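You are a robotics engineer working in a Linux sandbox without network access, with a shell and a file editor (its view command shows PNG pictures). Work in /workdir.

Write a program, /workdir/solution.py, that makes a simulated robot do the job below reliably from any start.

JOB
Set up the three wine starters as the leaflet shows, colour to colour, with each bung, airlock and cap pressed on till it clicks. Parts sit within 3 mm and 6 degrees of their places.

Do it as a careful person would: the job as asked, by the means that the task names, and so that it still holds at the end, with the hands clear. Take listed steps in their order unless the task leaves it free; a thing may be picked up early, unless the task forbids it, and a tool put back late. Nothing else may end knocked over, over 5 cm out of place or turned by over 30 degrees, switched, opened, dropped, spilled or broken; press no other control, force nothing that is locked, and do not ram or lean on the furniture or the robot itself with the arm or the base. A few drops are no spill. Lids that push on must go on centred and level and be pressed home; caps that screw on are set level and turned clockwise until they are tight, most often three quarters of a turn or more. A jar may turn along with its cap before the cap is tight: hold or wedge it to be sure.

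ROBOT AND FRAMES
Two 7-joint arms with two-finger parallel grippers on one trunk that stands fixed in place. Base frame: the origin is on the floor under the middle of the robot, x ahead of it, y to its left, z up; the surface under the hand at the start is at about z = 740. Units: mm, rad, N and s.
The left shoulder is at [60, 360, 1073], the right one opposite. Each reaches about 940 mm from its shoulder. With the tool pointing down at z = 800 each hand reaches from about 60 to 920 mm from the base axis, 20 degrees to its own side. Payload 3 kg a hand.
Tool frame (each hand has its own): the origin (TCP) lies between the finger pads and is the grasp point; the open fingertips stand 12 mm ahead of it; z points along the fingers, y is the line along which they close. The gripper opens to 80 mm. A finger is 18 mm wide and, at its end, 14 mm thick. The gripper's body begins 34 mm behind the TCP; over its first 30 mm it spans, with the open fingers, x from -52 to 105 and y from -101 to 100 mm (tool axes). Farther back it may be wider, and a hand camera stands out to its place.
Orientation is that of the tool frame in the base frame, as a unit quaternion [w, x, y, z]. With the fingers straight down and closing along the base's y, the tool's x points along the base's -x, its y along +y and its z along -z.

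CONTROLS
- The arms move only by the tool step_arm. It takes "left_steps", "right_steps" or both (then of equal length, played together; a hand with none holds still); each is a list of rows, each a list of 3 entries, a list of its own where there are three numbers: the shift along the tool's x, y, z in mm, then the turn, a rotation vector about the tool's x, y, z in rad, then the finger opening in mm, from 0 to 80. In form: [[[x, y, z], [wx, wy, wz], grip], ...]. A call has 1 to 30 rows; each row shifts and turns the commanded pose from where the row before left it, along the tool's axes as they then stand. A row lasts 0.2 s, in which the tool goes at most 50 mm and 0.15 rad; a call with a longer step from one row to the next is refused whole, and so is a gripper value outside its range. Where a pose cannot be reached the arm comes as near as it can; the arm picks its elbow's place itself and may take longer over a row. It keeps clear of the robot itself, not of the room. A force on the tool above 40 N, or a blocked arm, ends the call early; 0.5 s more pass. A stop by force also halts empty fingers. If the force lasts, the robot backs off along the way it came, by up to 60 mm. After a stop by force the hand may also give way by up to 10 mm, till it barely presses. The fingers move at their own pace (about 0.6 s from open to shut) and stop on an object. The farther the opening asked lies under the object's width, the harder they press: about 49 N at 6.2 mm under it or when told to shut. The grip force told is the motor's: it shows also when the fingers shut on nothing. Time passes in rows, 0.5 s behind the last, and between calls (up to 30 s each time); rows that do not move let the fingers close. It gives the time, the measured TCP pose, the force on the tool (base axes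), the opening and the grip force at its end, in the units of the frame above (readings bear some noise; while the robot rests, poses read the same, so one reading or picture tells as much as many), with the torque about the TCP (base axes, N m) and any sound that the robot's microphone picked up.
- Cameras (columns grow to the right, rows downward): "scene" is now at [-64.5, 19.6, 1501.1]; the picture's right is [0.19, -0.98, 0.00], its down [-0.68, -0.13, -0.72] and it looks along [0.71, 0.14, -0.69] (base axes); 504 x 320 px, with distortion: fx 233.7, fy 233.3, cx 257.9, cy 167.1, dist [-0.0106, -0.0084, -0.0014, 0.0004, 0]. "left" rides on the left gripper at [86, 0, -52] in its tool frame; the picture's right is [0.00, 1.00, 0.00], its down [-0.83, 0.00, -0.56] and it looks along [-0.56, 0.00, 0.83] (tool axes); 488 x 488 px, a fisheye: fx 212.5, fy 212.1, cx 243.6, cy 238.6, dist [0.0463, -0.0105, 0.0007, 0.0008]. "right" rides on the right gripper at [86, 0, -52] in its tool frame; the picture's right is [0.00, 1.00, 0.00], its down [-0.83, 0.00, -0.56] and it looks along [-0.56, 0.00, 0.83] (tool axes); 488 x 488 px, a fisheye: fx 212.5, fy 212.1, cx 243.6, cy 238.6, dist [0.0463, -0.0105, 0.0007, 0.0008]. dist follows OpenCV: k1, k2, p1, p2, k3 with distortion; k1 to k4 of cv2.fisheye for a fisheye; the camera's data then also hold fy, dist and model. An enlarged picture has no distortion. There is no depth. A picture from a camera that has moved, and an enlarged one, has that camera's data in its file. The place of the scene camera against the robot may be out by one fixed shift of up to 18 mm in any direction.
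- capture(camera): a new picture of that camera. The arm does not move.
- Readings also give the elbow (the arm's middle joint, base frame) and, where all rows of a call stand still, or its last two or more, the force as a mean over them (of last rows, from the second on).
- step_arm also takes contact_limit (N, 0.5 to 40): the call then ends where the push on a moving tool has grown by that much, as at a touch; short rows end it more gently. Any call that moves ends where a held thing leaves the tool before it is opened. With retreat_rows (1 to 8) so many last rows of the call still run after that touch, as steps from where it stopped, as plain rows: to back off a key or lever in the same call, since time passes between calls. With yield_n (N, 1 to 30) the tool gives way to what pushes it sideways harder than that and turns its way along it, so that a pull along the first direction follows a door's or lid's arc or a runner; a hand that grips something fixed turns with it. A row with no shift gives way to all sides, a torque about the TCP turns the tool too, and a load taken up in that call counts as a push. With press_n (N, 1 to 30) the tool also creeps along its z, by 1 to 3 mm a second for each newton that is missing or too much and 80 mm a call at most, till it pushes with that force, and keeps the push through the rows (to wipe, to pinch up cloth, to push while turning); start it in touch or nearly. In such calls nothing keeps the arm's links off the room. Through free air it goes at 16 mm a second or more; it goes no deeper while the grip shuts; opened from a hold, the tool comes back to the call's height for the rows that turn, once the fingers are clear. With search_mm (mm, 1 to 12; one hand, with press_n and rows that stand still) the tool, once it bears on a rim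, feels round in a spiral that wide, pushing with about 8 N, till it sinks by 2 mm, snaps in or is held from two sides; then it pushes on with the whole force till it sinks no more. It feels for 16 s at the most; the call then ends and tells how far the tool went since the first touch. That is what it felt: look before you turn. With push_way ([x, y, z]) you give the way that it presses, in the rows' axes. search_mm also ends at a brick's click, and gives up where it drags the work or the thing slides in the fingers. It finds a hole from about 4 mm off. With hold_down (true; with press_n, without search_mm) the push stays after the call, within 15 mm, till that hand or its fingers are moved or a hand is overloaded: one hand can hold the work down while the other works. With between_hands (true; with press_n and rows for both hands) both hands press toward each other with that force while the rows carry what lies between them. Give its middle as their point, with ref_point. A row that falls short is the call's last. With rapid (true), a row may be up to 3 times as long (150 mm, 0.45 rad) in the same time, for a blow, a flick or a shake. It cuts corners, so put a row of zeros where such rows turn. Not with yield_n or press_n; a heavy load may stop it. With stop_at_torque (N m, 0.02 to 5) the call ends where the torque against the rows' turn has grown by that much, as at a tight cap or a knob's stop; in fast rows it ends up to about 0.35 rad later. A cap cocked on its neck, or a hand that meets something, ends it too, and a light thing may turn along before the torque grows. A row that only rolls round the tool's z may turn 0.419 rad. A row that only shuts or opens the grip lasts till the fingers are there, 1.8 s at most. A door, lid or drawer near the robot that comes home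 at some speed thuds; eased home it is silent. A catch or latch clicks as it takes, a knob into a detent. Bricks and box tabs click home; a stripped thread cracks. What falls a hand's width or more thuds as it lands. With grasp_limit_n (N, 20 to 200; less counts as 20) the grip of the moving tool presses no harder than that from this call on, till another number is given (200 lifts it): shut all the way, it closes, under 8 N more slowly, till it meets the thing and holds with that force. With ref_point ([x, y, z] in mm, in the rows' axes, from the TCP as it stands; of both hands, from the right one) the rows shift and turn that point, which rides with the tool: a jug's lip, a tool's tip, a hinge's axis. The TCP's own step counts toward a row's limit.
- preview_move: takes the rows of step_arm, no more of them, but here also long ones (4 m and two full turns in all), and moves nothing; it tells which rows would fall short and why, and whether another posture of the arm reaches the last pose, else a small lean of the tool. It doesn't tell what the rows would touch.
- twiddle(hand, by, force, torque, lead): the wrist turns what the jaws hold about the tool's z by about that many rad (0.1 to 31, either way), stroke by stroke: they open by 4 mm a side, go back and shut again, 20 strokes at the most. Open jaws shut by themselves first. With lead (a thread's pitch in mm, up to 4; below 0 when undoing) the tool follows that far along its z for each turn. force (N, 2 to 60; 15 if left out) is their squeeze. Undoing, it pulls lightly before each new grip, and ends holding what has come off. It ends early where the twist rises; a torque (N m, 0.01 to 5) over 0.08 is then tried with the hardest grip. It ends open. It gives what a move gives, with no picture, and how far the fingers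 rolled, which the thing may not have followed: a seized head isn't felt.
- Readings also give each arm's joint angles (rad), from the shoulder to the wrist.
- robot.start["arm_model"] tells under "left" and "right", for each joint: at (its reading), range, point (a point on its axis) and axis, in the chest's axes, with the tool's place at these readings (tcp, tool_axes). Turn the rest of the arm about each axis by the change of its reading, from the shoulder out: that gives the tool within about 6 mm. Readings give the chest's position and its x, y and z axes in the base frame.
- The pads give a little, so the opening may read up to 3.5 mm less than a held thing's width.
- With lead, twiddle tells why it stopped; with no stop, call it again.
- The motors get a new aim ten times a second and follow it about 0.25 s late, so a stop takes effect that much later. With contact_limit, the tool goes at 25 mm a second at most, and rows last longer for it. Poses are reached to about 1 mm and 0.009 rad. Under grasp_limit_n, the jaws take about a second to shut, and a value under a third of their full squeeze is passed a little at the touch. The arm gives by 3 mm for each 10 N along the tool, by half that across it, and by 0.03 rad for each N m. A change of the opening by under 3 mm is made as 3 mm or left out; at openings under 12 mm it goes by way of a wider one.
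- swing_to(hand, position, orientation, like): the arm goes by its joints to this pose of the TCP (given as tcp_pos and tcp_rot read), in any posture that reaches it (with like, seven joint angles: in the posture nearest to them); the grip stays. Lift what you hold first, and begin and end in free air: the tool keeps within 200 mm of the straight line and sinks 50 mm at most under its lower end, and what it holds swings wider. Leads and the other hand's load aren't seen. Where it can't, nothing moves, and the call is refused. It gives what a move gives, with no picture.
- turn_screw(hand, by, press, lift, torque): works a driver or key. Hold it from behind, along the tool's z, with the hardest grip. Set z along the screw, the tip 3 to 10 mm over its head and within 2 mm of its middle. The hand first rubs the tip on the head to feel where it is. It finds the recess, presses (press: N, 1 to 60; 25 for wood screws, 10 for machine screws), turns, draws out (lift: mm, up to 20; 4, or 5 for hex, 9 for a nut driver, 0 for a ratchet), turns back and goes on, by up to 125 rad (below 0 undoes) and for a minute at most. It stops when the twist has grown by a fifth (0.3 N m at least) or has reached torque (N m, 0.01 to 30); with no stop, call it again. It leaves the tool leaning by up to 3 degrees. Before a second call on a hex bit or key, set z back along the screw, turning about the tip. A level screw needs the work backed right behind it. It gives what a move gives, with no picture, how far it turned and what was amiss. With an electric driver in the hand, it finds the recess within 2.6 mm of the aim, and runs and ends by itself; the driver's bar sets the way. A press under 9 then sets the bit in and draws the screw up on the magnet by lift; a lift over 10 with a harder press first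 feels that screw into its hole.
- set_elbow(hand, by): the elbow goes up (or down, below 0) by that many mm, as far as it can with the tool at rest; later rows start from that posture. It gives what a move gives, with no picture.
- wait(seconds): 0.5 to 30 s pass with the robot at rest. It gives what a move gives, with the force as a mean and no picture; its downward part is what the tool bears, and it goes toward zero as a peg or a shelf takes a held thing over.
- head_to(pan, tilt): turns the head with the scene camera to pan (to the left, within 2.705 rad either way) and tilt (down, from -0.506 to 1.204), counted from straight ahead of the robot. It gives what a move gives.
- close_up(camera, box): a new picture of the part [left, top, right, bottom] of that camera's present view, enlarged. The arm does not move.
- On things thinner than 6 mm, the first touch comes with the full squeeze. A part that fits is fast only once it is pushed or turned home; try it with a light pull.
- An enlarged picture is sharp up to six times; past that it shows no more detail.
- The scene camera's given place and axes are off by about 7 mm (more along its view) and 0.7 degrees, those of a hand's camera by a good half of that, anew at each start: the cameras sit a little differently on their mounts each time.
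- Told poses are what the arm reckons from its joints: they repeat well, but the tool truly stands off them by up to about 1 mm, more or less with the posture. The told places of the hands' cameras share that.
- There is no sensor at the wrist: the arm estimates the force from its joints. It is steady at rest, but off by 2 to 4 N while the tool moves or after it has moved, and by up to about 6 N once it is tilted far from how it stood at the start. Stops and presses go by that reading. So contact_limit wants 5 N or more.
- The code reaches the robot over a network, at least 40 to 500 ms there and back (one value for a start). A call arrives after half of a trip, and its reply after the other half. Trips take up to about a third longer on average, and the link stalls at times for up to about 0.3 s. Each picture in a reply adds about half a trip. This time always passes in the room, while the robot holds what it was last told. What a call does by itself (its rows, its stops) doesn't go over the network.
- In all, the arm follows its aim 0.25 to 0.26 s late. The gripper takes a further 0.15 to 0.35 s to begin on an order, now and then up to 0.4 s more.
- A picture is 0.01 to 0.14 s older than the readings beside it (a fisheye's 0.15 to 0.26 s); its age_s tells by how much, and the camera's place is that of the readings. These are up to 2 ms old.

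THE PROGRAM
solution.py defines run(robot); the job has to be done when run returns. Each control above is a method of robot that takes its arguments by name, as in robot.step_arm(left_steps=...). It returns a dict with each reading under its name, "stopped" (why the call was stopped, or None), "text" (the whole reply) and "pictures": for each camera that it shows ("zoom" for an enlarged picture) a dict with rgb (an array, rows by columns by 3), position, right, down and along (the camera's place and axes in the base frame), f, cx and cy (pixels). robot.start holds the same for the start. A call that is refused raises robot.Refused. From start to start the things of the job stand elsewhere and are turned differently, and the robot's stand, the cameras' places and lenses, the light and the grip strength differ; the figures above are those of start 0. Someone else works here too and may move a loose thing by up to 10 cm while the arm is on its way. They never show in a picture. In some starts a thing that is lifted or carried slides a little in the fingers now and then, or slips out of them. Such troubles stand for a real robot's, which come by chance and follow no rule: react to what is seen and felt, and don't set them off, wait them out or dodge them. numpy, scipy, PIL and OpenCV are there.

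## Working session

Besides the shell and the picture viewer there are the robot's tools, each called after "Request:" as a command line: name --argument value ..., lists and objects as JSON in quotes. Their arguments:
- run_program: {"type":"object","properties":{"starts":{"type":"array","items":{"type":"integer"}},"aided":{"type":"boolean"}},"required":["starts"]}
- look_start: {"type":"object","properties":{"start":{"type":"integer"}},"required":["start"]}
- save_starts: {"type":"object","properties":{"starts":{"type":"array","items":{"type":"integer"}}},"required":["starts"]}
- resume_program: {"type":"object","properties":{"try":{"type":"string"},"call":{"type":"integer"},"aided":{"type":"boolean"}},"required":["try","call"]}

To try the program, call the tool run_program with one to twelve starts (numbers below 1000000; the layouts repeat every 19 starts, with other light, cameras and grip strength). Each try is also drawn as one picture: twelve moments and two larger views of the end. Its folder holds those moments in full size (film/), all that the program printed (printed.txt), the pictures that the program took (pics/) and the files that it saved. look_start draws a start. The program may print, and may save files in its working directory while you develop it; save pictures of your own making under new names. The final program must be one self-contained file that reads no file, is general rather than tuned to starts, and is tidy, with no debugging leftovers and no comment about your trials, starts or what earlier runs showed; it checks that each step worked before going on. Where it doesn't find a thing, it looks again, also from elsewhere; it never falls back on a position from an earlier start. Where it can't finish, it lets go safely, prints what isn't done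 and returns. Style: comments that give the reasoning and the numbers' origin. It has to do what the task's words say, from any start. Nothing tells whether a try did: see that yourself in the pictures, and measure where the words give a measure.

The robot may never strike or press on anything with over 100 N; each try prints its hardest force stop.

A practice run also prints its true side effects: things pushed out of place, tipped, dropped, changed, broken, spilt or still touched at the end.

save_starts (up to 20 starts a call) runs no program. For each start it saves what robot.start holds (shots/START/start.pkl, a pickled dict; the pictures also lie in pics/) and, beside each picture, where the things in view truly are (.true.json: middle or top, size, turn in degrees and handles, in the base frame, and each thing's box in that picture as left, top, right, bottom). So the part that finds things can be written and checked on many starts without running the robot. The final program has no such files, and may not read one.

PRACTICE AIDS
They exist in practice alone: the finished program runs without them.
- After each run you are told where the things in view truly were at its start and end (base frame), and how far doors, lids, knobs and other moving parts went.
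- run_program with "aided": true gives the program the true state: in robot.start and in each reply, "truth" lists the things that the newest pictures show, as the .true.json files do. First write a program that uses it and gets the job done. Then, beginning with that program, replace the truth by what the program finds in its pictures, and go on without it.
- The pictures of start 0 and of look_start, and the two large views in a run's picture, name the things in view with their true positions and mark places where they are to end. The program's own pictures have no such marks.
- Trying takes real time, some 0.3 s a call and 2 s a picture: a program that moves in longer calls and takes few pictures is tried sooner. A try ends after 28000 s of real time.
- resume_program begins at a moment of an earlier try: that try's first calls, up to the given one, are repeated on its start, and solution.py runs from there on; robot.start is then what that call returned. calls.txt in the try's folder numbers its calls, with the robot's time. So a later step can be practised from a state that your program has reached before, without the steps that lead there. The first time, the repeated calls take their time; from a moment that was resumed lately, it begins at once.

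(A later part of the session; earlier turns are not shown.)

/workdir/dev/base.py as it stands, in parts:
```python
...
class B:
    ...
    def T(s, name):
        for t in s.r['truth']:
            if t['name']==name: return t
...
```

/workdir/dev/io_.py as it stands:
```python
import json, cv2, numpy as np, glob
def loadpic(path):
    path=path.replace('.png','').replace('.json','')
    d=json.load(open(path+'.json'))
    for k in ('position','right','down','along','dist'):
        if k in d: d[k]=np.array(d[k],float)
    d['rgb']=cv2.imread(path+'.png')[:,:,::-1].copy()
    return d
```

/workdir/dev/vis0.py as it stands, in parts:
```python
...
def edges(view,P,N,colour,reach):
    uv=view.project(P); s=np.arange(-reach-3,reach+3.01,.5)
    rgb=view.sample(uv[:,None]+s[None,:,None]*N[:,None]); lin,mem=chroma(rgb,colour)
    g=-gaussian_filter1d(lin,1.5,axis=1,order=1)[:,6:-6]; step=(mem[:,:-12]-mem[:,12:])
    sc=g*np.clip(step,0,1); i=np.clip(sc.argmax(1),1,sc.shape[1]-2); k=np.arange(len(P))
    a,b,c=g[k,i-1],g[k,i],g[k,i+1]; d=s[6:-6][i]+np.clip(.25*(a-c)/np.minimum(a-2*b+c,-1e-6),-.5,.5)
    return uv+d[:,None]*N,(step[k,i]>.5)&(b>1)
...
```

View /tmp/m.png

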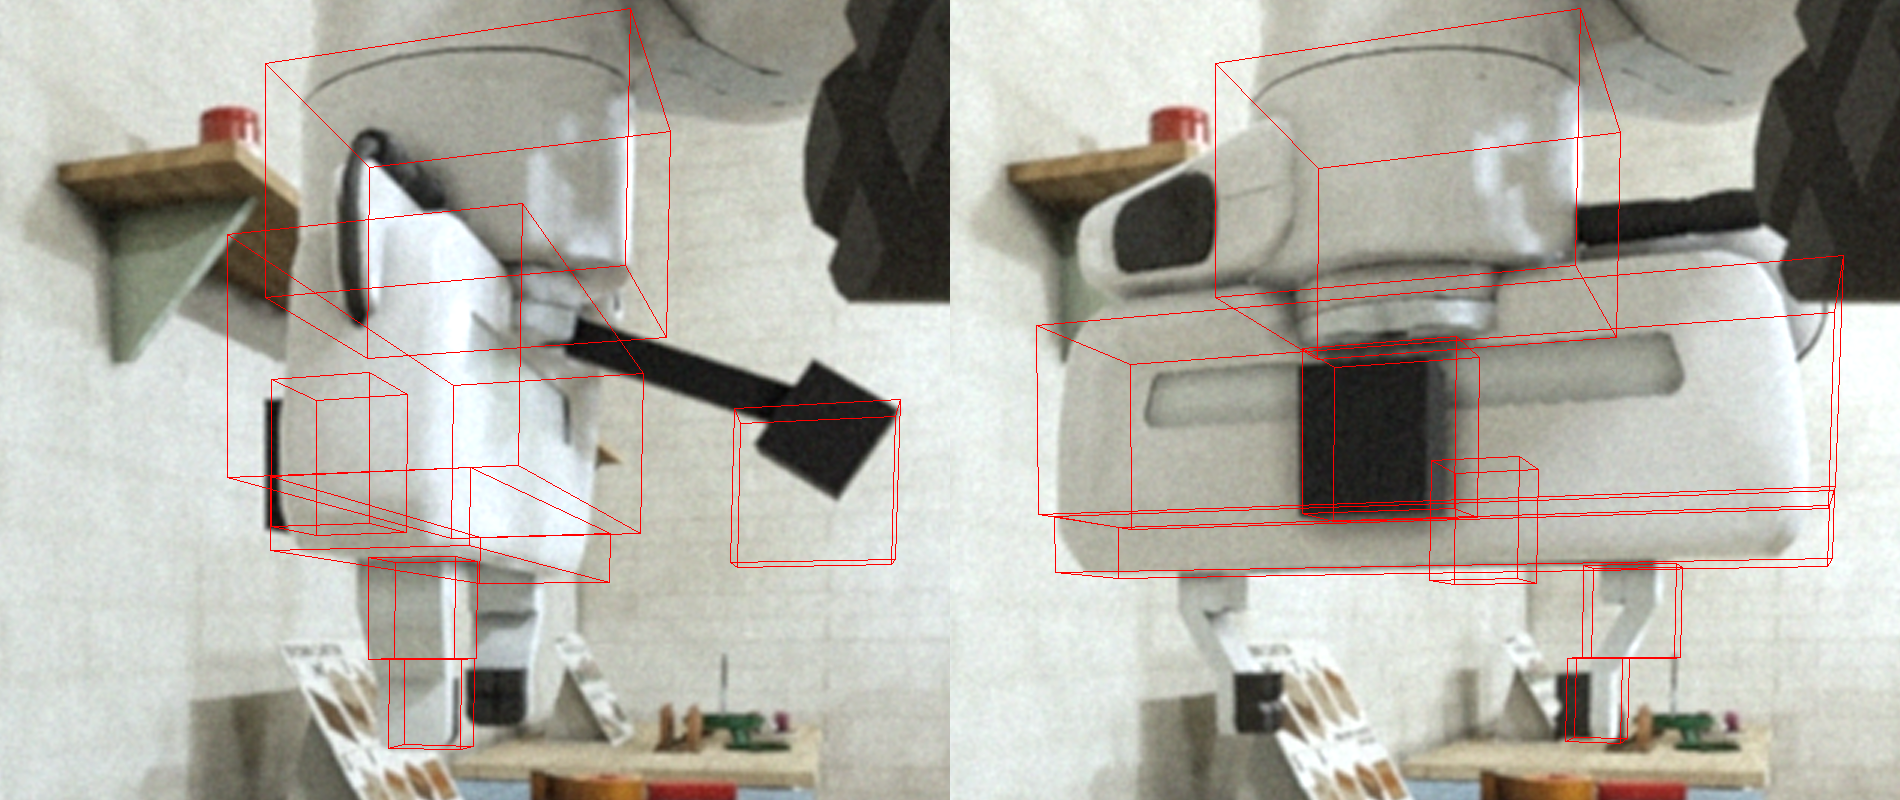

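```bash
mkdir -p /workdir/src; cd /workdir; cat > src/a_things.py <<'EOF'
"""Sets up the three wine starters as the leaflet shows.

The leaflet's order is: bottles into the rings of the warming block, bungs into the
bottles, airlocks into the bungs, caps onto the airlocks, all colour to colour, and
last the thermometer into the block's steel pocket.

All parts are solids of revolution. They are found and measured by fitting their
known outlines to the pictures of the hand cameras, whose mounts are calibrated
first on the block's three rings. Every part is looked at just before it is taken,
and again in the fingers, together with its place, just before it goes in.

Units are mm, rad and N. Part sizes were measured in enlarged pictures.
"""
from dataclasses import dataclass

import cv2
import numpy as np
from scipy.ndimage import gaussian_filter1d
from scipy.spatial.transform import Rotation

COLOURS = ("red", "yellow", "blue")
UP = np.array([0.0, 0.0, 1.0])
TABLE = 740.0                            # height of the table top, from the job's description
WORK_AREA = (200.0, 980.0, 800.0)        # least x, greatest x, greatest |y| that a hand can get near


class Trouble(Exception):
    """A step did not work."""


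# ----------------------------------------------------------------------------- geometry

def norm(v):
    return np.linalg.norm(v, axis=-1)


def unit(v):
    v = np.asarray(v, float)
    return v / np.maximum(norm(v), 1e-9)[..., None]


def rot(vector):
    return Rotation.from_rotvec(vector).as_matrix()


def rotvec(matrix):
    return Rotation.from_matrix(matrix).as_rotvec()


def wrap(angle):
    return (angle + np.pi) % (2 * np.pi) - np.pi


def frame(yaw, lean=0.0):
    """Axes whose z leans from the vertical towards the compass direction yaw."""
    return Rotation.from_euler("ZY", np.stack(np.broadcast_arrays(yaw, lean), -1)).as_matrix()


def at_height(point, z):
    return np.array([point[0], point[1], z])


def in_work_area(points):
    x, y = points[..., 0], points[..., 1]
    return (x > WORK_AREA[0]) & (x < WORK_AREA[1]) & (np.abs(y) < WORK_AREA[2])


# ----------------------------------------------------------------------------- the things

# What a surface looks like: the part's own colour, something else, maybe coloured
# (wine, or colour behind glass), bare steel. Clear glass is left out of the outlines.
COLOURED, PLAIN, UNSURE, STEEL = range(4)


@dataclass(eq=False)
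class Kind:
    """A kind of part. Heights count along its axis, from its lower end as it is fitted."""
    name: str
    profile: list            # (radius, height, look of the strip that ends here)
    hull: list               # (radius, from, to): cylinders for the hand to keep clear of
    found_at: float = 0.0    # height over the table at which it waits
    seat: float = 0.0        # height over the table when it is home
    entry: float = 0.0       # how far it goes into its place
    width: float = 0.0       # diameter where it is gripped
    band: tuple = ()         # from, to: where the pads may lie
    leans: tuple = ()        # angles from upright in which it can rest on the table

    def __post_init__(self):
        pairs = list(zip(self.profile, self.profile[1:]))
        self.strips = np.array([[*a[:2], *b[:2]] for a, b in pairs], float)
        self.looks = np.array([b[2] for _, b in pairs])
        self.height = max(top for _, _, top in self.hull)
        self.radius = max(radius for radius, _, _ in self.hull)
        self.rims = np.array(sorted({p[:2] for p in self.profile if p[0] > 0}), float)

    def rest_height(self, lean):
        """Height of the lower end over the surface on which the part rests."""
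        return float(np.max(self.rims[:, 0] * np.sin(lean) - self.rims[:, 1] * np.cos(lean)))


RING = Kind(
    "ring",
    [(35, 0), (35, 15.5, COLOURED), (32.2, 15.5, COLOURED), (29.2, 12.5, COLOURED), (29.2, 0, COLOURED),
     (0, 0, PLAIN)],
    hull=[(35, 0, 16)], found_at=24)
POCKET = Kind(
    "pocket",
    [(9, 0), (9, 36, STEEL), (5.3, 36, STEEL), (3, 33.5, STEEL), (3, 0, PLAIN)],
    hull=[(9, 0, 36)], found_at=24)
BOTTLE = Kind(
    "bottle",
    [(0, 0), (26.5, 0, UNSURE), (26.5, 26, UNSURE), (28.2, 26, COLOURED), (28.2, 30, COLOURED),
     (28.2, 53, PLAIN), (28.2, 62, COLOURED), (26.5, 62, UNSURE), (26.5, 70, UNSURE), (25, 73, PLAIN),
     (0, 73, PLAIN)],
    hull=[(28.5, 0, 85), (23, 85, 95), (16.5, 95, 120)],
    seat=24, entry=16, width=32, band=(99, 120), leans=(0.0,))
BUNG = Kind(
    "bung",
    [(4.3, 0), (8, 0, COLOURED), (11.5, 9, COLOURED), (11.5, 14, COLOURED), (17, 14, COLOURED),
     (18, 15, COLOURED), (18, 25.5, COLOURED), (16.5, 27, COLOURED), (5.5, 27, COLOURED),
     (4.3, 25.5, COLOURED), (4.3, 0, UNSURE)],
    hull=[(11.5, 0, 14), (18, 14, 27)],
    found_at=26, seat=130, entry=14, width=36, band=(14, 27), leans=(0.0, 1.1, np.pi / 2, np.pi))
AIRLOCK = Kind(
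    "airlock",
    [(0, 0), (2.2, 0, COLOURED), (4, 6, COLOURED), (4, 20, COLOURED), (9, 20, COLOURED), (15, 26, COLOURED),
     (15, 36, COLOURED), (13, 36, UNSURE), (13, 58, PLAIN), (0, 58, PLAIN)],
    hull=[(4, 0, 20), (15, 20, 78)],
    found_at=20, seat=137, entry=20, width=30, band=(46, 78), leans=(np.pi / 2, np.pi))
CAP = Kind(
    "cap",
    [(0, 11), (15.5, 11, COLOURED), (15.5, 0, COLOURED), (18.1, 0, COLOURED), (18.1, 14.5, COLOURED),
     (16.6, 16, COLOURED), (0, 16, COLOURED)],
    hull=[(18.5, 0, 16)],
    seat=204, entry=11, width=36, band=(0, 16), leans=(0.0, np.pi / 2, np.pi))
THERMOMETER = Kind(
    "thermometer",
    [(0, 0), (1, 0, STEEL), (2.4, 4, STEEL), (2.4, 34, STEEL), (16, 34, STEEL), (18, 36, STEEL),
     (18, 48, STEEL), (0, 48, STEEL)],
    hull=[(2.5, 0, 34), (18, 34, 48)],
    seat=26, entry=34, width=36, band=(34, 48), leans=(1.15, np.pi / 2, np.pi))
STACK = (BOTTLE, BUNG, AIRLOCK, CAP)


class Body:
    """A part at a place: p is its lower end, the third column of R its axis."""

    def __init__(self, kind, colour, p, R=None):
        self.kind, self.colour = kind, colour
        self.p = np.array(p, float)
        self.R = np.eye(3) if R is None else R

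    def __str__(self):
        return f"{self.colour} {self.kind.name}" if self.colour else self.kind.name

    @property
    def axis(self):
        return self.R[:, 2]

    @property
    def lean(self):
        return float(np.arccos(np.clip(self.axis[2], -1, 1)))

    @property
    def middle(self):
        return self.point(self.kind.height / 2)

    @property
    def size(self):
        """Radius of a ball about the middle that holds the part."""
        return np.hypot(self.kind.radius, self.kind.height / 2)

    def point(self, height):
        return self.p + height * self.axis

    def copy(self):
        return Body(self.kind, self.colour, self.p, self.R)

    def skin(self):
        """Points on the rims of the hull."""
        a = np.linspace(0, 2 * np.pi, 12, endpoint=False)
        local = [np.c_[r * np.cos(a), r * np.sin(a), np.full(12, z)] for r, *ends in self.kind.hull for z in ends]
        return np.vstack(local) @ self.R.T + self.p

    def gap(self, points):
        """Distance of points from the hull, below 0 inside it."""
        q = (points - self.p) @ self.R
        r, z = np.hypot(q[..., 0], q[..., 1]), q[..., 2]
        gaps = []
        for radius, low, high in self.kind.hull:
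            a, b = r - radius, np.maximum(low - z, z - high)
            gaps.append(np.hypot(np.maximum(a, 0), np.maximum(b, 0)) + np.minimum(np.maximum(a, b), 0))
        return np.min(gaps, 0)

    def hit(self, eye, rays):
        """For each ray: the distance to the first strip that it meets, and that strip's number."""
        r0, z0, r1, z1 = self.kind.strips.T[:, :, None]
        o = eye - self.p
        oz, dz = o @ self.axis, rays @ self.axis
        A, B, C = 1 - dz * dz, rays @ o - oz * dz, o @ o - oz * oz     # radius^2 = A t^2 + 2 B t + C
        flat = z0 == z1
        slope = (r1 - r0) / np.where(flat, 1, z1 - z0)
        r_eye = r0 + slope * (oz - z0)
        a, b, c = A - (slope * dz) ** 2, B - slope * r_eye * dz, C - r_eye ** 2
        first = np.full(a.shape, np.inf)
        with np.errstate(all="ignore"):
            root = np.sqrt(b * b - a * c)
            for t in ((-b - root) / a, (-b + root) / a):
                z = oz + t * dz
                first = np.where(~flat & (t > 0) & (t < first) & ((z - z0) * (z - z1) <= 0), t, first)
            t = (z0 - oz) / dz
            r = np.sqrt(A * t * t + 2 * B * t + C)
            first = np.where(flat & (t > 0) & ((r - r0) * (r - r1) <= 0), t, first)
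        return first.min(0), first.argmin(0)


class Box:
    """A box about its middle; it hides things and is in the hand's way."""
    colour = None

    def __init__(self, middle, half, R=None):
        self.middle, self.half = np.array(middle, float), np.array(half, float)
        self.R = np.eye(3) if R is None else R
        self.size = norm(self.half)

    def placed(self, p, R):
        return Box(p + R @ self.middle, self.half, R @ self.R)

    def skin(self, spacing):
        """Points on the faces, about spacing apart."""
        grid = np.stack(np.meshgrid(*[np.linspace(-1, 1, int(np.ceil(2 * h / spacing)) + 1) for h in self.half]), -1)
        grid = grid.reshape(-1, 3)
        return (grid[np.abs(grid).max(1) == 1] * self.half) @ self.R.T + self.middle

    def gap(self, points):
        q = np.abs((points - self.middle) @ self.R) - self.half
        return norm(np.maximum(q, 0)) + np.minimum(q.max(-1), 0)

    def hit(self, eye, rays):
        o, d = (eye - self.middle) @ self.R, rays @ self.R
        with np.errstate(all="ignore"):
            t0, t1 = (-self.half - o) / d, (self.half - o) / d
        near, far = np.minimum(t0, t1).max(-1), np.maximum(t0, t1).min(-1)
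        return np.where((near < far) & (near > 0), near, np.inf), None


class WarmingBlock:
    """The block with its rings and pocket. Its x runs from the red ring to the blue one."""
    PITCH = 85.0
    POCKET_AT = np.array([146.0, -18.0, 0.0])      # from the yellow ring
    PLATE = Box((20, 0, -12), (149, 48, 12))

    def __init__(self, p, yaw):
        self.rings = {c: Body(RING, c, p) for c in COLOURS}
        self.pocket = Body(POCKET, None, p)
        self.place(p, yaw)

    def place(self, p, yaw):
        """p is the middle of the yellow ring's floor."""
        self.p, self.yaw, R = np.array(p, float), yaw, frame(yaw)
        for step, ring in zip((-1, 0, 1), self.rings.values()):
            ring.p, ring.R = self.p + step * self.PITCH * R[:, 0], R
        self.pocket.p, self.pocket.R = self.p + R @ self.POCKET_AT, R
        self.plate = self.PLATE.placed(self.p, R)

    def things(self):
        return [self.plate, self.pocket, *self.rings.values()]


def draining_block(bungs, airlocks):
    """The draining block, from the two rows that stand in it: 55 mm apart, centred 26 mm off its middle."""
    rows = [np.array([b.p[:2] for b in row]) for row in (bungs, airlocks)]
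    along = np.linalg.svd(np.vstack([row - row.mean(0) for row in rows]))[2][0]
    apart = rows[1].mean(0) - rows[0].mean(0)
    along = along * np.sign(along[0] * apart[1] - along[1] * apart[0])
    middle = np.vstack(rows).mean(0) + 26 * along
    return Box((*middle, TABLE + 20), (100, 50, 20), frame(np.arctan2(along[1], along[0])))


LEAFLET_WIDTH, LEAFLET_LENGTH, LEAFLET_LEAN = 420.0, 297.0, 0.47      # an A3 card that leans back


def leaflet(foot, yaw):
    """The leaflet as a slab behind its face; foot is the middle of its lower edge, yaw the way to its back."""
    slab = Box((20, 0, LEAFLET_LENGTH / 2), (20, LEAFLET_WIDTH / 2, LEAFLET_LENGTH / 2))
    return slab.placed(at_height(foot, TABLE), frame(yaw, LEAFLET_LEAN))


# The gripper in the tool frame: the sizes given for it, split into boxes as it shows in pictures.
PALM = Box((0, 0, -68), (22, 103, 34))
BACK_BOX = Box((-37, 0, -65), (16, 19, 21))
CAMERA_BOX = Box((89.5, 0, -66), (13, 14, 13), frame(0.0, -0.597))


def finger_boxes(opening):
    """Each finger: its pad, and the part that slants outward from there to the palm."""
    boxes = []
    for side in (-1, 1):
        boxes.append(Box((0, side * (opening / 2 + 7), 2), (9, 7, 10)))
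        boxes.append(Box((0, side * (opening / 2 + 15.5), -19), (10.5, 7, 14), rot([side * 0.5, 0, 0])))
    return boxes


EOF
cat > src/b_vision.py <<'EOF'
# ----------------------------------------------------------------------------- pictures

TABLE_RGB = np.array([180.0, 168.0, 140.0])      # the table's wood in neutral light


class View:
    """A hand camera's picture with its geometry."""

    def __init__(self, picture, gain, mount, hand_pose, opening):
        axes = np.array([picture["right"], picture["down"], picture["along"]]).T
        self.told = np.array(picture["position"], float), Rotation.from_matrix(axes).as_matrix()
        self.f = np.array([picture["f"], picture.get("fy", picture["f"])])
        self.centre = np.array([picture["cx"], picture["cy"]])
        self.lens = [*picture["dist"][::-1], 1] if picture.get("model") == "fisheye" else None
        self.rgb = cv2.GaussianBlur(picture["rgb"].astype(np.float32), (0, 0), 0.7) * np.float32(gain)
        self.shape = np.array(self.rgb.shape[1::-1])
        self.hand = [box.placed(*hand_pose) for box in (PALM, *finger_boxes(opening))]
        self.masks = {}
        self.remount(mount)

    def remount(self, mount):
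        """mount: the shift and turn from the camera's told place to its true one, in its own axes."""
        self.eye, self.R = self.told[0] + self.told[1] @ mount[:3], self.told[1] @ rot(mount[3:])

    def project(self, points):
        q = (points - self.eye) @ self.R
        if self.lens is None:
            return q[..., :2] / np.maximum(q[..., 2:], 1e-3) * self.f + self.centre
        r = np.maximum(np.hypot(q[..., 0], q[..., 1]), 1e-9)
        angle = np.arctan2(r, q[..., 2])
        return q[..., :2] * (angle * np.polyval(self.lens, angle ** 2) / r)[..., None] * self.f + self.centre

    def rays(self, pixels):
        xy = (pixels - self.centre) / self.f
        if self.lens is None:
            return unit(np.concatenate([xy, np.ones_like(xy[..., :1])], -1)) @ self.R.T
        angle = r = np.maximum(norm(xy), 1e-9)[..., None]
        for _ in range(5):
            angle = r / np.polyval(self.lens, angle ** 2)
        return np.concatenate([xy / r * np.sin(angle), np.cos(angle)], -1) @ self.R.T

    def on_plane(self, pixels, z):
        rays = self.rays(pixels)
        return self.eye + rays * ((z - self.eye[2]) / np.minimum(rays[..., 2], -1e-3))[..., None]

    def shows(self, pixels):
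        """Which pixels lie in the picture, and for a fisheye within its circle."""
        inside = ((pixels > 3) & (pixels < self.shape - 4)).all(-1)
        return inside if self.lens is None else inside & (norm(pixels - self.shape / 2) < self.shape[0] / 2 - 5)

    def pixel_size(self, point):
        """How many mm one pixel covers at that point."""
        offset = point - self.eye
        side = unit(np.cross(offset, self.R[:, 1]))
        return 1 / max(norm(self.project(point + side) - self.project(point)), 1e-3)

    def sample(self, pixels, image=None):
        """The picture, or an image of its size, at an array of rows by columns of pixel places."""
        pixels = pixels.astype(np.float32)
        return cv2.remap(self.rgb if image is None else image, pixels[..., 0], pixels[..., 1],
                         cv2.INTER_LINEAR, borderMode=cv2.BORDER_REPLICATE)

    def mask(self, colour):
        if colour not in self.masks:
            self.masks[colour] = chroma(self.rgb, colour)[1]
        return self.masks[colour]

    def cast(self, pixels, things):
        """For each pixel: the distance to the first of things or of the hand, its number, and the strip met."""
        rays = self.rays(pixels)
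        distance, which, strip = np.full(len(rays), np.inf), np.full(len(rays), -1), np.full(len(rays), -1)
        for number, thing in enumerate([*things, *self.hand]):
            offset = thing.middle - self.eye
            near = np.flatnonzero(offset @ offset - (rays @ offset) ** 2 < thing.size ** 2)
            if len(near):
                d, s = thing.hit(self.eye, rays[near])
                closer = d < distance[near]
                distance[near[closer]], which[near[closer]] = d[closer], number
                strip[near[closer]] = -1 if s is None else s[closer]
        return distance, which, strip

    def may_be_coloured(self, pixels, things, colour):
        """Where one of things shows that colour, or may."""
        _, which, strip = self.cast(pixels, things)
        out = np.zeros(len(pixels), bool)
        for number, thing in enumerate(things):
            if thing.colour == colour:
                out |= (which == number) & (thing.kind.looks[strip * (which == number)] != PLAIN)
        return out


def chroma(rgb, colour):
    """How much of a colour there is: in grey levels, for placing edges, and as a share from 0 to 1.

    The painted parts reach 0.7 to 0.9 of their brightest channel. The table reaches about 0.1 in
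    red and 0.25 in yellow, more in its shadows, so yellow needs the higher threshold.
    """
    r, g, b = rgb[..., 0], rgb[..., 1], rgb[..., 2]
    if colour == "red":
        level, low = r - np.maximum(g, b), 0.3
    elif colour == "blue":
        level, low = np.minimum(b - r, 1.6 * (b - g)), 0.3
    else:
        level, low = np.minimum(r, 1.25 * g) - b - 2 * np.maximum(0.65 * r - g, 0), 0.42
    return level, np.clip((level / (rgb.max(-1) + 8) - low) / 0.25, 0, 1)


def table_grid(spacing):
    x, y = np.meshgrid(np.arange(WORK_AREA[0], WORK_AREA[1], spacing),
                       np.arange(-WORK_AREA[2], WORK_AREA[2], spacing), indexing="ij")
    return np.stack([x, y, np.full(x.shape, TABLE)], -1)


def white_balance(view):
    """Channel gains that give the table, which fills most of the view below the camera, its usual tint."""
    grid = table_grid(10)
    pixels = view.project(grid)
    below = view.shows(pixels) & (norm(grid[..., :2] - view.eye[:2] - [80, 0]) < 250)
    gain = TABLE_RGB / np.median(view.sample(pixels)[below], 0)
    return gain / gain.mean()


# ----------------------------------------------------------------------------- measuring by edges

def outline(body, view, others):
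    """Points of the body at which the picture must show an edge, with the edge's normal in the picture.

    For a painted part these are the borders of its colour, with the normal pointing out of it.
    """
    kind, spacing = body.kind, max(1.5, 2 * view.pixel_size(body.middle))
    points, tangents = [], []
    for r, z in kind.rims:
        a = np.linspace(0, 2 * np.pi, max(8, int(2 * np.pi * r / spacing)), endpoint=False)
        points.append(np.c_[r * np.cos(a), r * np.sin(a), np.full(len(a), z)])
        tangents.append(np.c_[-np.sin(a), np.cos(a), np.zeros(len(a))])
    eye = (view.eye - body.p) @ body.R
    for r0, z0, r1, z1 in kind.strips[np.abs(kind.strips[:, 3] - kind.strips[:, 1]) > 2]:
        cosine = (r0 + (r1 - r0) / (z1 - z0) * (eye[2] - z0)) / max(np.hypot(*eye[:2]), 1e-6)
        count = max(1, int(abs(z1 - z0) / spacing))
        for side in (-1, 1) if abs(cosine) < 1 else ():      # the two lines along which the sight grazes the strip
            a = np.arctan2(eye[1], eye[0]) + side * np.arccos(cosine)
            start, end = (np.array([r * np.cos(a), r * np.sin(a), z]) for r, z in ((r0, z0), (r1, z1)))
            points.append(start + (np.arange(count)[:, None] + 0.5) / count * (end - start))
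            tangents.append(np.tile(unit(end - start), (count, 1)))
    points, tangents = np.vstack(points) @ body.R.T + body.p, np.vstack(tangents) @ body.R.T
    pixels = view.project(points)
    along = unit(view.project(points + 0.05 * tangents) - pixels)
    normals = np.c_[-along[:, 1], along[:, 0]]
    keep = view.shows(pixels)
    points, pixels, normals = points[keep], pixels[keep], normals[keep]

    things = [body, *others]
    (d0, w0, s0), (d1, w1, s1) = (view.cast(pixels + side * 0.03 * normals, things) for side in (-1, 1))
    s0, s1 = np.where(w0 == 0, s0, -1), np.where(w1 == 0, s1, -1)
    if body.colour is None:
        keep = (s0 != s1) & (np.minimum(d0, d1) > norm(points - view.eye) - 3)
    else:
        in0, in1 = ((s >= 0) & (kind.looks[s] == COLOURED) for s in (s0, s1))
        normals[in1] *= -1
        keep = in0 != in1
        keep[keep] = ~view.may_be_coloured(pixels[keep] + 0.5 * normals[keep], things, body.colour)
    return points[keep], normals[keep]


def find_edges(view, points, normals, colour, reach):
    """Looks for each edge along its normal, reach pixels either way. Gives its pixel and whether it was there."""
    pixels, rows = view.project(points), np.arange(len(points))
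    half = int(2 * reach) + 6
    steps = np.arange(-half, half + 1) / 2
    line = pixels[:, None] + steps[None, :, None] * normals[:, None]
    sideways = (normals @ [[0, 1], [-1, 0]])[:, None]
    rgb = np.mean([view.sample(line + k * sideways) for k in (-1, 0, 1)], 0)
    steps = steps[6:-6]
    if colour is None:
        # Steel mirrors its surroundings, so any step will do, and the nearest clear one is taken.
        slope = norm(gaussian_filter1d(np.log(rgb + 20), 1.5, axis=1, order=1))[:, 6:-6]
        peak = (slope >= np.roll(slope, 1, 1)) & (slope >= np.roll(slope, -1, 1))
        score, least = peak * np.tanh(slope / 0.02) * np.exp(-(steps / reach) ** 2), 0.15
    else:
        level, share = chroma(rgb, colour)
        slope = -gaussian_filter1d(level, 1.5, axis=1, order=1)[:, 6:-6]
        drop = share[:, :-12] - share[:, 12:]
        score, least = slope * drop * (drop > 0.35), 0.5
    best = np.clip(score.argmax(1), 1, len(steps) - 2)
    a, b, c = (slope[rows, best + k] for k in (-1, 0, 1))
    offset = steps[best] + np.clip(0.25 * (a - c) / np.minimum(a - 2 * b + c, -1e-9), -0.5, 0.5)
    return pixels + offset[:, None] * normals, score[rows, best] > least


def refine(apply, sigma, bodies, views, scene, reaches):
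    """Fits the numbers x, from which apply(x) places the bodies or mounts the cameras, to the edges seen.

    sigma is how far each number is expected to stray from 0; reaches are the mm searched in each round.
    Gives the share of the expected edge points that were found in place, and the number expected.
    """
    sigma = np.asarray(sigma, float)
    x = np.zeros(len(sigma))
    for reach in reaches:
        apply(x)
        marks, expected = [], 0
        for view in views:
            for body in bodies:
                points, normals = outline(body, view, [t for t in (*bodies, *scene) if t is not body])
                if len(points):
                    mm = view.pixel_size(body.middle)
                    seen, ok = find_edges(view, points, normals, body.colour, max(reach / mm, 2))
                    marks.append((view, body, (points[ok] - body.p) @ body.R, normals[ok], seen[ok], mm))
                    expected += len(points)
        if sum(len(mark[2]) for mark in marks) < 12:
            apply(np.zeros(len(sigma)))
            return 0.0, expected

        def misses(numbers):
            apply(numbers)
            return np.concatenate([((v.project(local @ b.R.T + b.p) - seen) * normals).sum(1) * mm
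                                   for v, b, local, normals, seen, mm in marks])

        # A miss counts less and less beyond a pixel, or beyond a quarter of the reach while that is wide.
        scale = np.concatenate([np.full(len(mark[2]), max(mark[5], reach / 4, 0.3)) for mark in marks])
        miss = misses(x)
        slopes = np.array([(misses(x + 0.01 * step) - miss) * 100 for step in np.diag(sigma)]).T
        change = np.zeros(len(x))
        for _ in range(6):
            weight = 1 / (1 + ((miss + slopes @ change) / scale) ** 2) / np.maximum(2 * scale, 0.8) ** 2
            change = -np.linalg.solve(slopes.T * weight @ slopes + np.eye(len(x)),
                                      slopes.T * weight @ miss + x / sigma)
        x = x + change * sigma
    return float((np.abs(misses(x)) < 2 * scale).sum() / expected), expected


def fit(bodies, views, scene, shift, turn=(0, 0, 0), axes=np.eye(3), pivot=None, reaches=(7, 4, 2, 1.2)):
    """Moves the bodies together onto their edges.

    shift and turn tell how far they may have moved along and about axes, at the pivot; 0 holds them there.
    """
    before = [body.copy() for body in bodies]
    pivot = bodies[0].middle if pivot is None else pivot
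    sigma = np.r_[shift, turn]

    def apply(x):
        move = np.zeros(6)
        move[sigma > 0] = x
        R = rot(axes @ move[3:])
        for body, old in zip(bodies, before):
            body.p, body.R = pivot + R @ (old.p - pivot) + axes @ move[:3], R @ old.R

    return refine(apply, sigma[sigma > 0], bodies, views, scene, reaches)


def fit_block(block, views, scene, shift=8.0, calibrate=False):
    """Fits the warming block to its rings; with calibrate, also the mount of the camera that took the views."""
    p, yaw, mount = block.p, block.yaw, np.zeros(6)
    sigma = [shift, shift, shift / 150]
    if calibrate:
        # The mount is told to about 4 mm and 0.4 degrees, the arm's place in each view to under 1 mm.
        sigma += [3.0] * 3 + [0.006] * 3 + [0.05] * (3 * len(views))

    def apply(x):
        block.place(p + [x[0], x[1], 0], yaw + x[2])
        if calibrate:
            mount[:] = x[3:9]
            for view, slack in zip(views, x[9:].reshape(-1, 3)):
                view.remount(mount + np.r_[slack, 0, 0, 0])

    rings = list(block.rings.values())
    scene = [thing for thing in scene if thing not in rings and thing is not block.plate]
    share, count = refine(apply, sigma, rings, views, scene, (shift, shift, 4, 2, 1.2))
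    return share, count, mount


# ----------------------------------------------------------------------------- finding painted things

def stencil(body, view, scene):
    """How the body should show: a grid of pixels round it, 1 where coloured, and where that can be judged."""
    skin = view.project(body.skin())
    margin = 5 / view.pixel_size(body.middle) + 1
    low, high = skin.min(0) - margin, skin.max(0) + margin
    step = max(1.0, (high - low).max() / 36)
    grid = np.stack(np.meshgrid(np.arange(low[0], high[0], step), np.arange(low[1], high[1], step)), -1)
    pixels = grid.reshape(-1, 2)
    distance, strip = body.hit(view.eye, view.rays(pixels))
    looks = np.where(np.isfinite(distance), body.kind.looks[strip], PLAIN)
    hidden = view.cast(pixels, scene)[0] < np.minimum(distance, norm(body.middle - view.eye))
    judged = view.shows(pixels) & (looks != UNSURE) & ~hidden & ~view.may_be_coloured(pixels, scene, body.colour)
    return grid, step, (looks == COLOURED).reshape(grid.shape[:2]), judged.reshape(grid.shape[:2])


def overlap(body, view, scene, slide=0.0):
    """Common over joint area of the colour expected and the colour seen, or None if too little can be judged.

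    With slide, the body is first moved by up to that many mm, at its height, to where it matches best.
    """
    pixel = view.project(body.middle)
    if not view.shows(pixel):
        return None
    grid, step, coloured, judged = stencil(body, view, scene)
    inner = np.float32(coloured & judged)
    if inner.sum() < max(8, 0.45 * coloured.sum()):
        return None
    pad = int(np.ceil(slide / view.pixel_size(body.middle) / step))
    rows, columns = (np.arange(-pad, n + pad) * step for n in grid.shape[:2])
    seen = view.sample(grid[0, 0] + np.stack(np.meshgrid(columns, rows), -1), view.mask(body.colour))
    common = cv2.matchTemplate(seen, inner, cv2.TM_CCORR)
    score = common / (inner.sum() + cv2.matchTemplate(seen, np.float32(judged), cv2.TM_CCORR) - common)
    row, column = np.unravel_index(score.argmax(), score.shape)
    if pad:
        moved = pixel + step * (np.array([column, row]) - pad)
        body.p = body.p + view.on_plane(moved, body.middle[2]) - body.middle
    return float(score[row, column])


def agreement(body, views, scene):
    """The mean overlap in the better half of the views; the others may have unknown things in the way."""
    scores = sorted((s for s in (overlap(body, view, scene) for view in views) if s is not None), reverse=True)
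    return float(np.sum(scores[:(len(scores) + 1) // 2 + 1]) / max((len(scores) + 1) // 2 + 1, 1)
                 if len(scores) > 2 else 0.85 * np.mean(scores or [0]))


def blobs(view, colour):
    """Middles of the patches of a colour, as pixels."""
    _, _, stats, middles = cv2.connectedComponentsWithStats(np.uint8(view.mask(colour) > 0.5))
    return middles[1:][(stats[1:, cv2.CC_STAT_AREA] >= 12) & view.shows(middles[1:])]


def candidates(template, views, scene):
    """Places where the template, moved at its height, fits a patch of its colour, as (agreement, body), best first."""
    found = []
    for view in views:
        for pixel in blobs(view, template.colour):
            body = template.copy()
            body.p = body.p + view.on_plane(pixel, body.middle[2]) - body.middle
            if not in_work_area(body.p) or any(norm(body.p - other.p) < 10 for _, other in found):
                continue
            overlap(body, view, scene, slide=body.size)
            if (overlap(body, view, scene, slide=8) or 0) > 0.35:
                if all(norm(body.p - other.p) > 5 for _, other in found):
                    found.append((agreement(body, views, scene), body))
    return sorted(found, key=lambda pair: -pair[0])


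def find_block(views):
    """The warming block, from three rings in a row, or None."""
    rings = [candidates(Body(RING, c, (0, 0, TABLE + RING.found_at)), views, [])[:4] for c in COLOURS]
    best = (0.0, None)
    for first, second in ((0, 2), (0, 1), (1, 2)):      # any two rings tell where the third must be
        for _, a in rings[first]:
            for _, b in rings[second]:
                step = (b.p - a.p) / (second - first)
                if abs(norm(step) - WarmingBlock.PITCH) < 12:
                    block = WarmingBlock(a.p + (1 - first) * step, np.arctan2(step[1], step[0]))
                    score = np.mean([agreement(ring, views, []) for ring in block.rings.values()])
                    best = max(best, (score, block), key=lambda pair: pair[0])
    return best[1] if best[0] > 0.25 else None


EOF
cat > dev/t_cal.py <<'EOF'
import sys; sys.path[:0]=['dev','.']
exec(open('src/a_things.py').read()+open('src/b_vision.py').read())
from io_ import *
import time
MC=np.array([[0,1,0],[-.8272,0,-.562],[-.562,0,.8272]]).T
def mk(pic,gain=np.ones(3),mount=np.zeros(6),opening=80):
    Rc=np.array([pic['right'],pic['down'],pic['along']]).T; R=Rc@MC.T
    return View(pic,gain,mount,(pic['position']-R@[86,0,-52],R),opening)
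def draw(view,bodies,scene=(),s=2,reach=2):
    im=cv2.resize(np.clip(view.rgb[:,:,::-1],0,255).astype(np.uint8),None,fx=s,fy=s,interpolation=cv2.INTER_CUBIC)
    for b in bodies:
        P,N=outline(b,view,[t for t in (*bodies,*scene) if t is not b])
        if not len(P): continue
        q,ok=find_edges(view,P,N,b.colour,reach)
        for i,u in enumerate(view.project(P)):
            cv2.circle(im,(int((u[0]+.5)*s*4-2),int((u[1]+.5)*s*4-2)),4,(0,255,0) if ok[i] else (255,0,255),-1,shift=2)
    return im
if __name__=='__main__':
    d='runs/006_start0/pics/'
    g=white_balance(mk(loadpic(d+'000_left'))); print(g)
    t=time.time(); blk=find_block([mk(loadpic(d+'000_left'),g),mk(loadpic(d+'000_right'),white_balance(mk(loadpic(d+'000_right'))))]); print(blk.p,np.degrees(blk.yaw),time.time()-t)
    for name,fs in (('zoom',['%03d_zoom'%i for i in (14,17,21,24)]),('zoom3',['%03d_zoom'%i for i in (14,17,21)]),('zoom6',['%03d_zoom'%i for i in (14,17,21,24,28,29)]),('fish',['%03d_left'%i for i in (13,16,20,23)]),('fish3',['%03d_left'%i for i in (0,13,16,20)])):
        b=WarmingBlock(blk.p,blk.yaw); V=[mk(loadpic(d+f),g) for f in fs]; t=time.time()
        sh,n,m=fit_block(b,V,[],calibrate=True); print(name,round(sh,2),n,m[:3].round(2),m[3:].round(4),b.p.round(2),np.degrees(b.yaw).round(2),round(time.time()-t,1))
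EOF
python3 dev/t_cal.py
```

```text
[1.04405976 0.99755891 0.95838133]
[620.16387011 153.70276444 764.        ] -91.49717954127601 0.28983092308044434
zoom 0.99 3166 [-2.54  1.51  2.46] [0.0044 0.003  0.0039] [620.46 153.41 764.  ] -92.19 0.2
zoom3 0.99 2364 [-2.62  0.8   2.42] [0.0021 0.0035 0.0041] [620.38 153.44 764.  ] -92.19 0.2
zoom6 0.97 3479 [-1.99  1.5   2.36] [ 0.0042 -0.0002  0.0092] [620.58 153.42 764.  ] -92.55 0.3
fish 0.94 2047 [-1.96  0.33  3.17] [0.0005 0.0029 0.0031] [620.2  153.32 764.  ] -92.16 0.2
fish3 0.99 1865 [-1.97  0.91  3.31] [0.0028 0.0023 0.0049] [620.27 153.24 764.  ] -92.25 0.2
```

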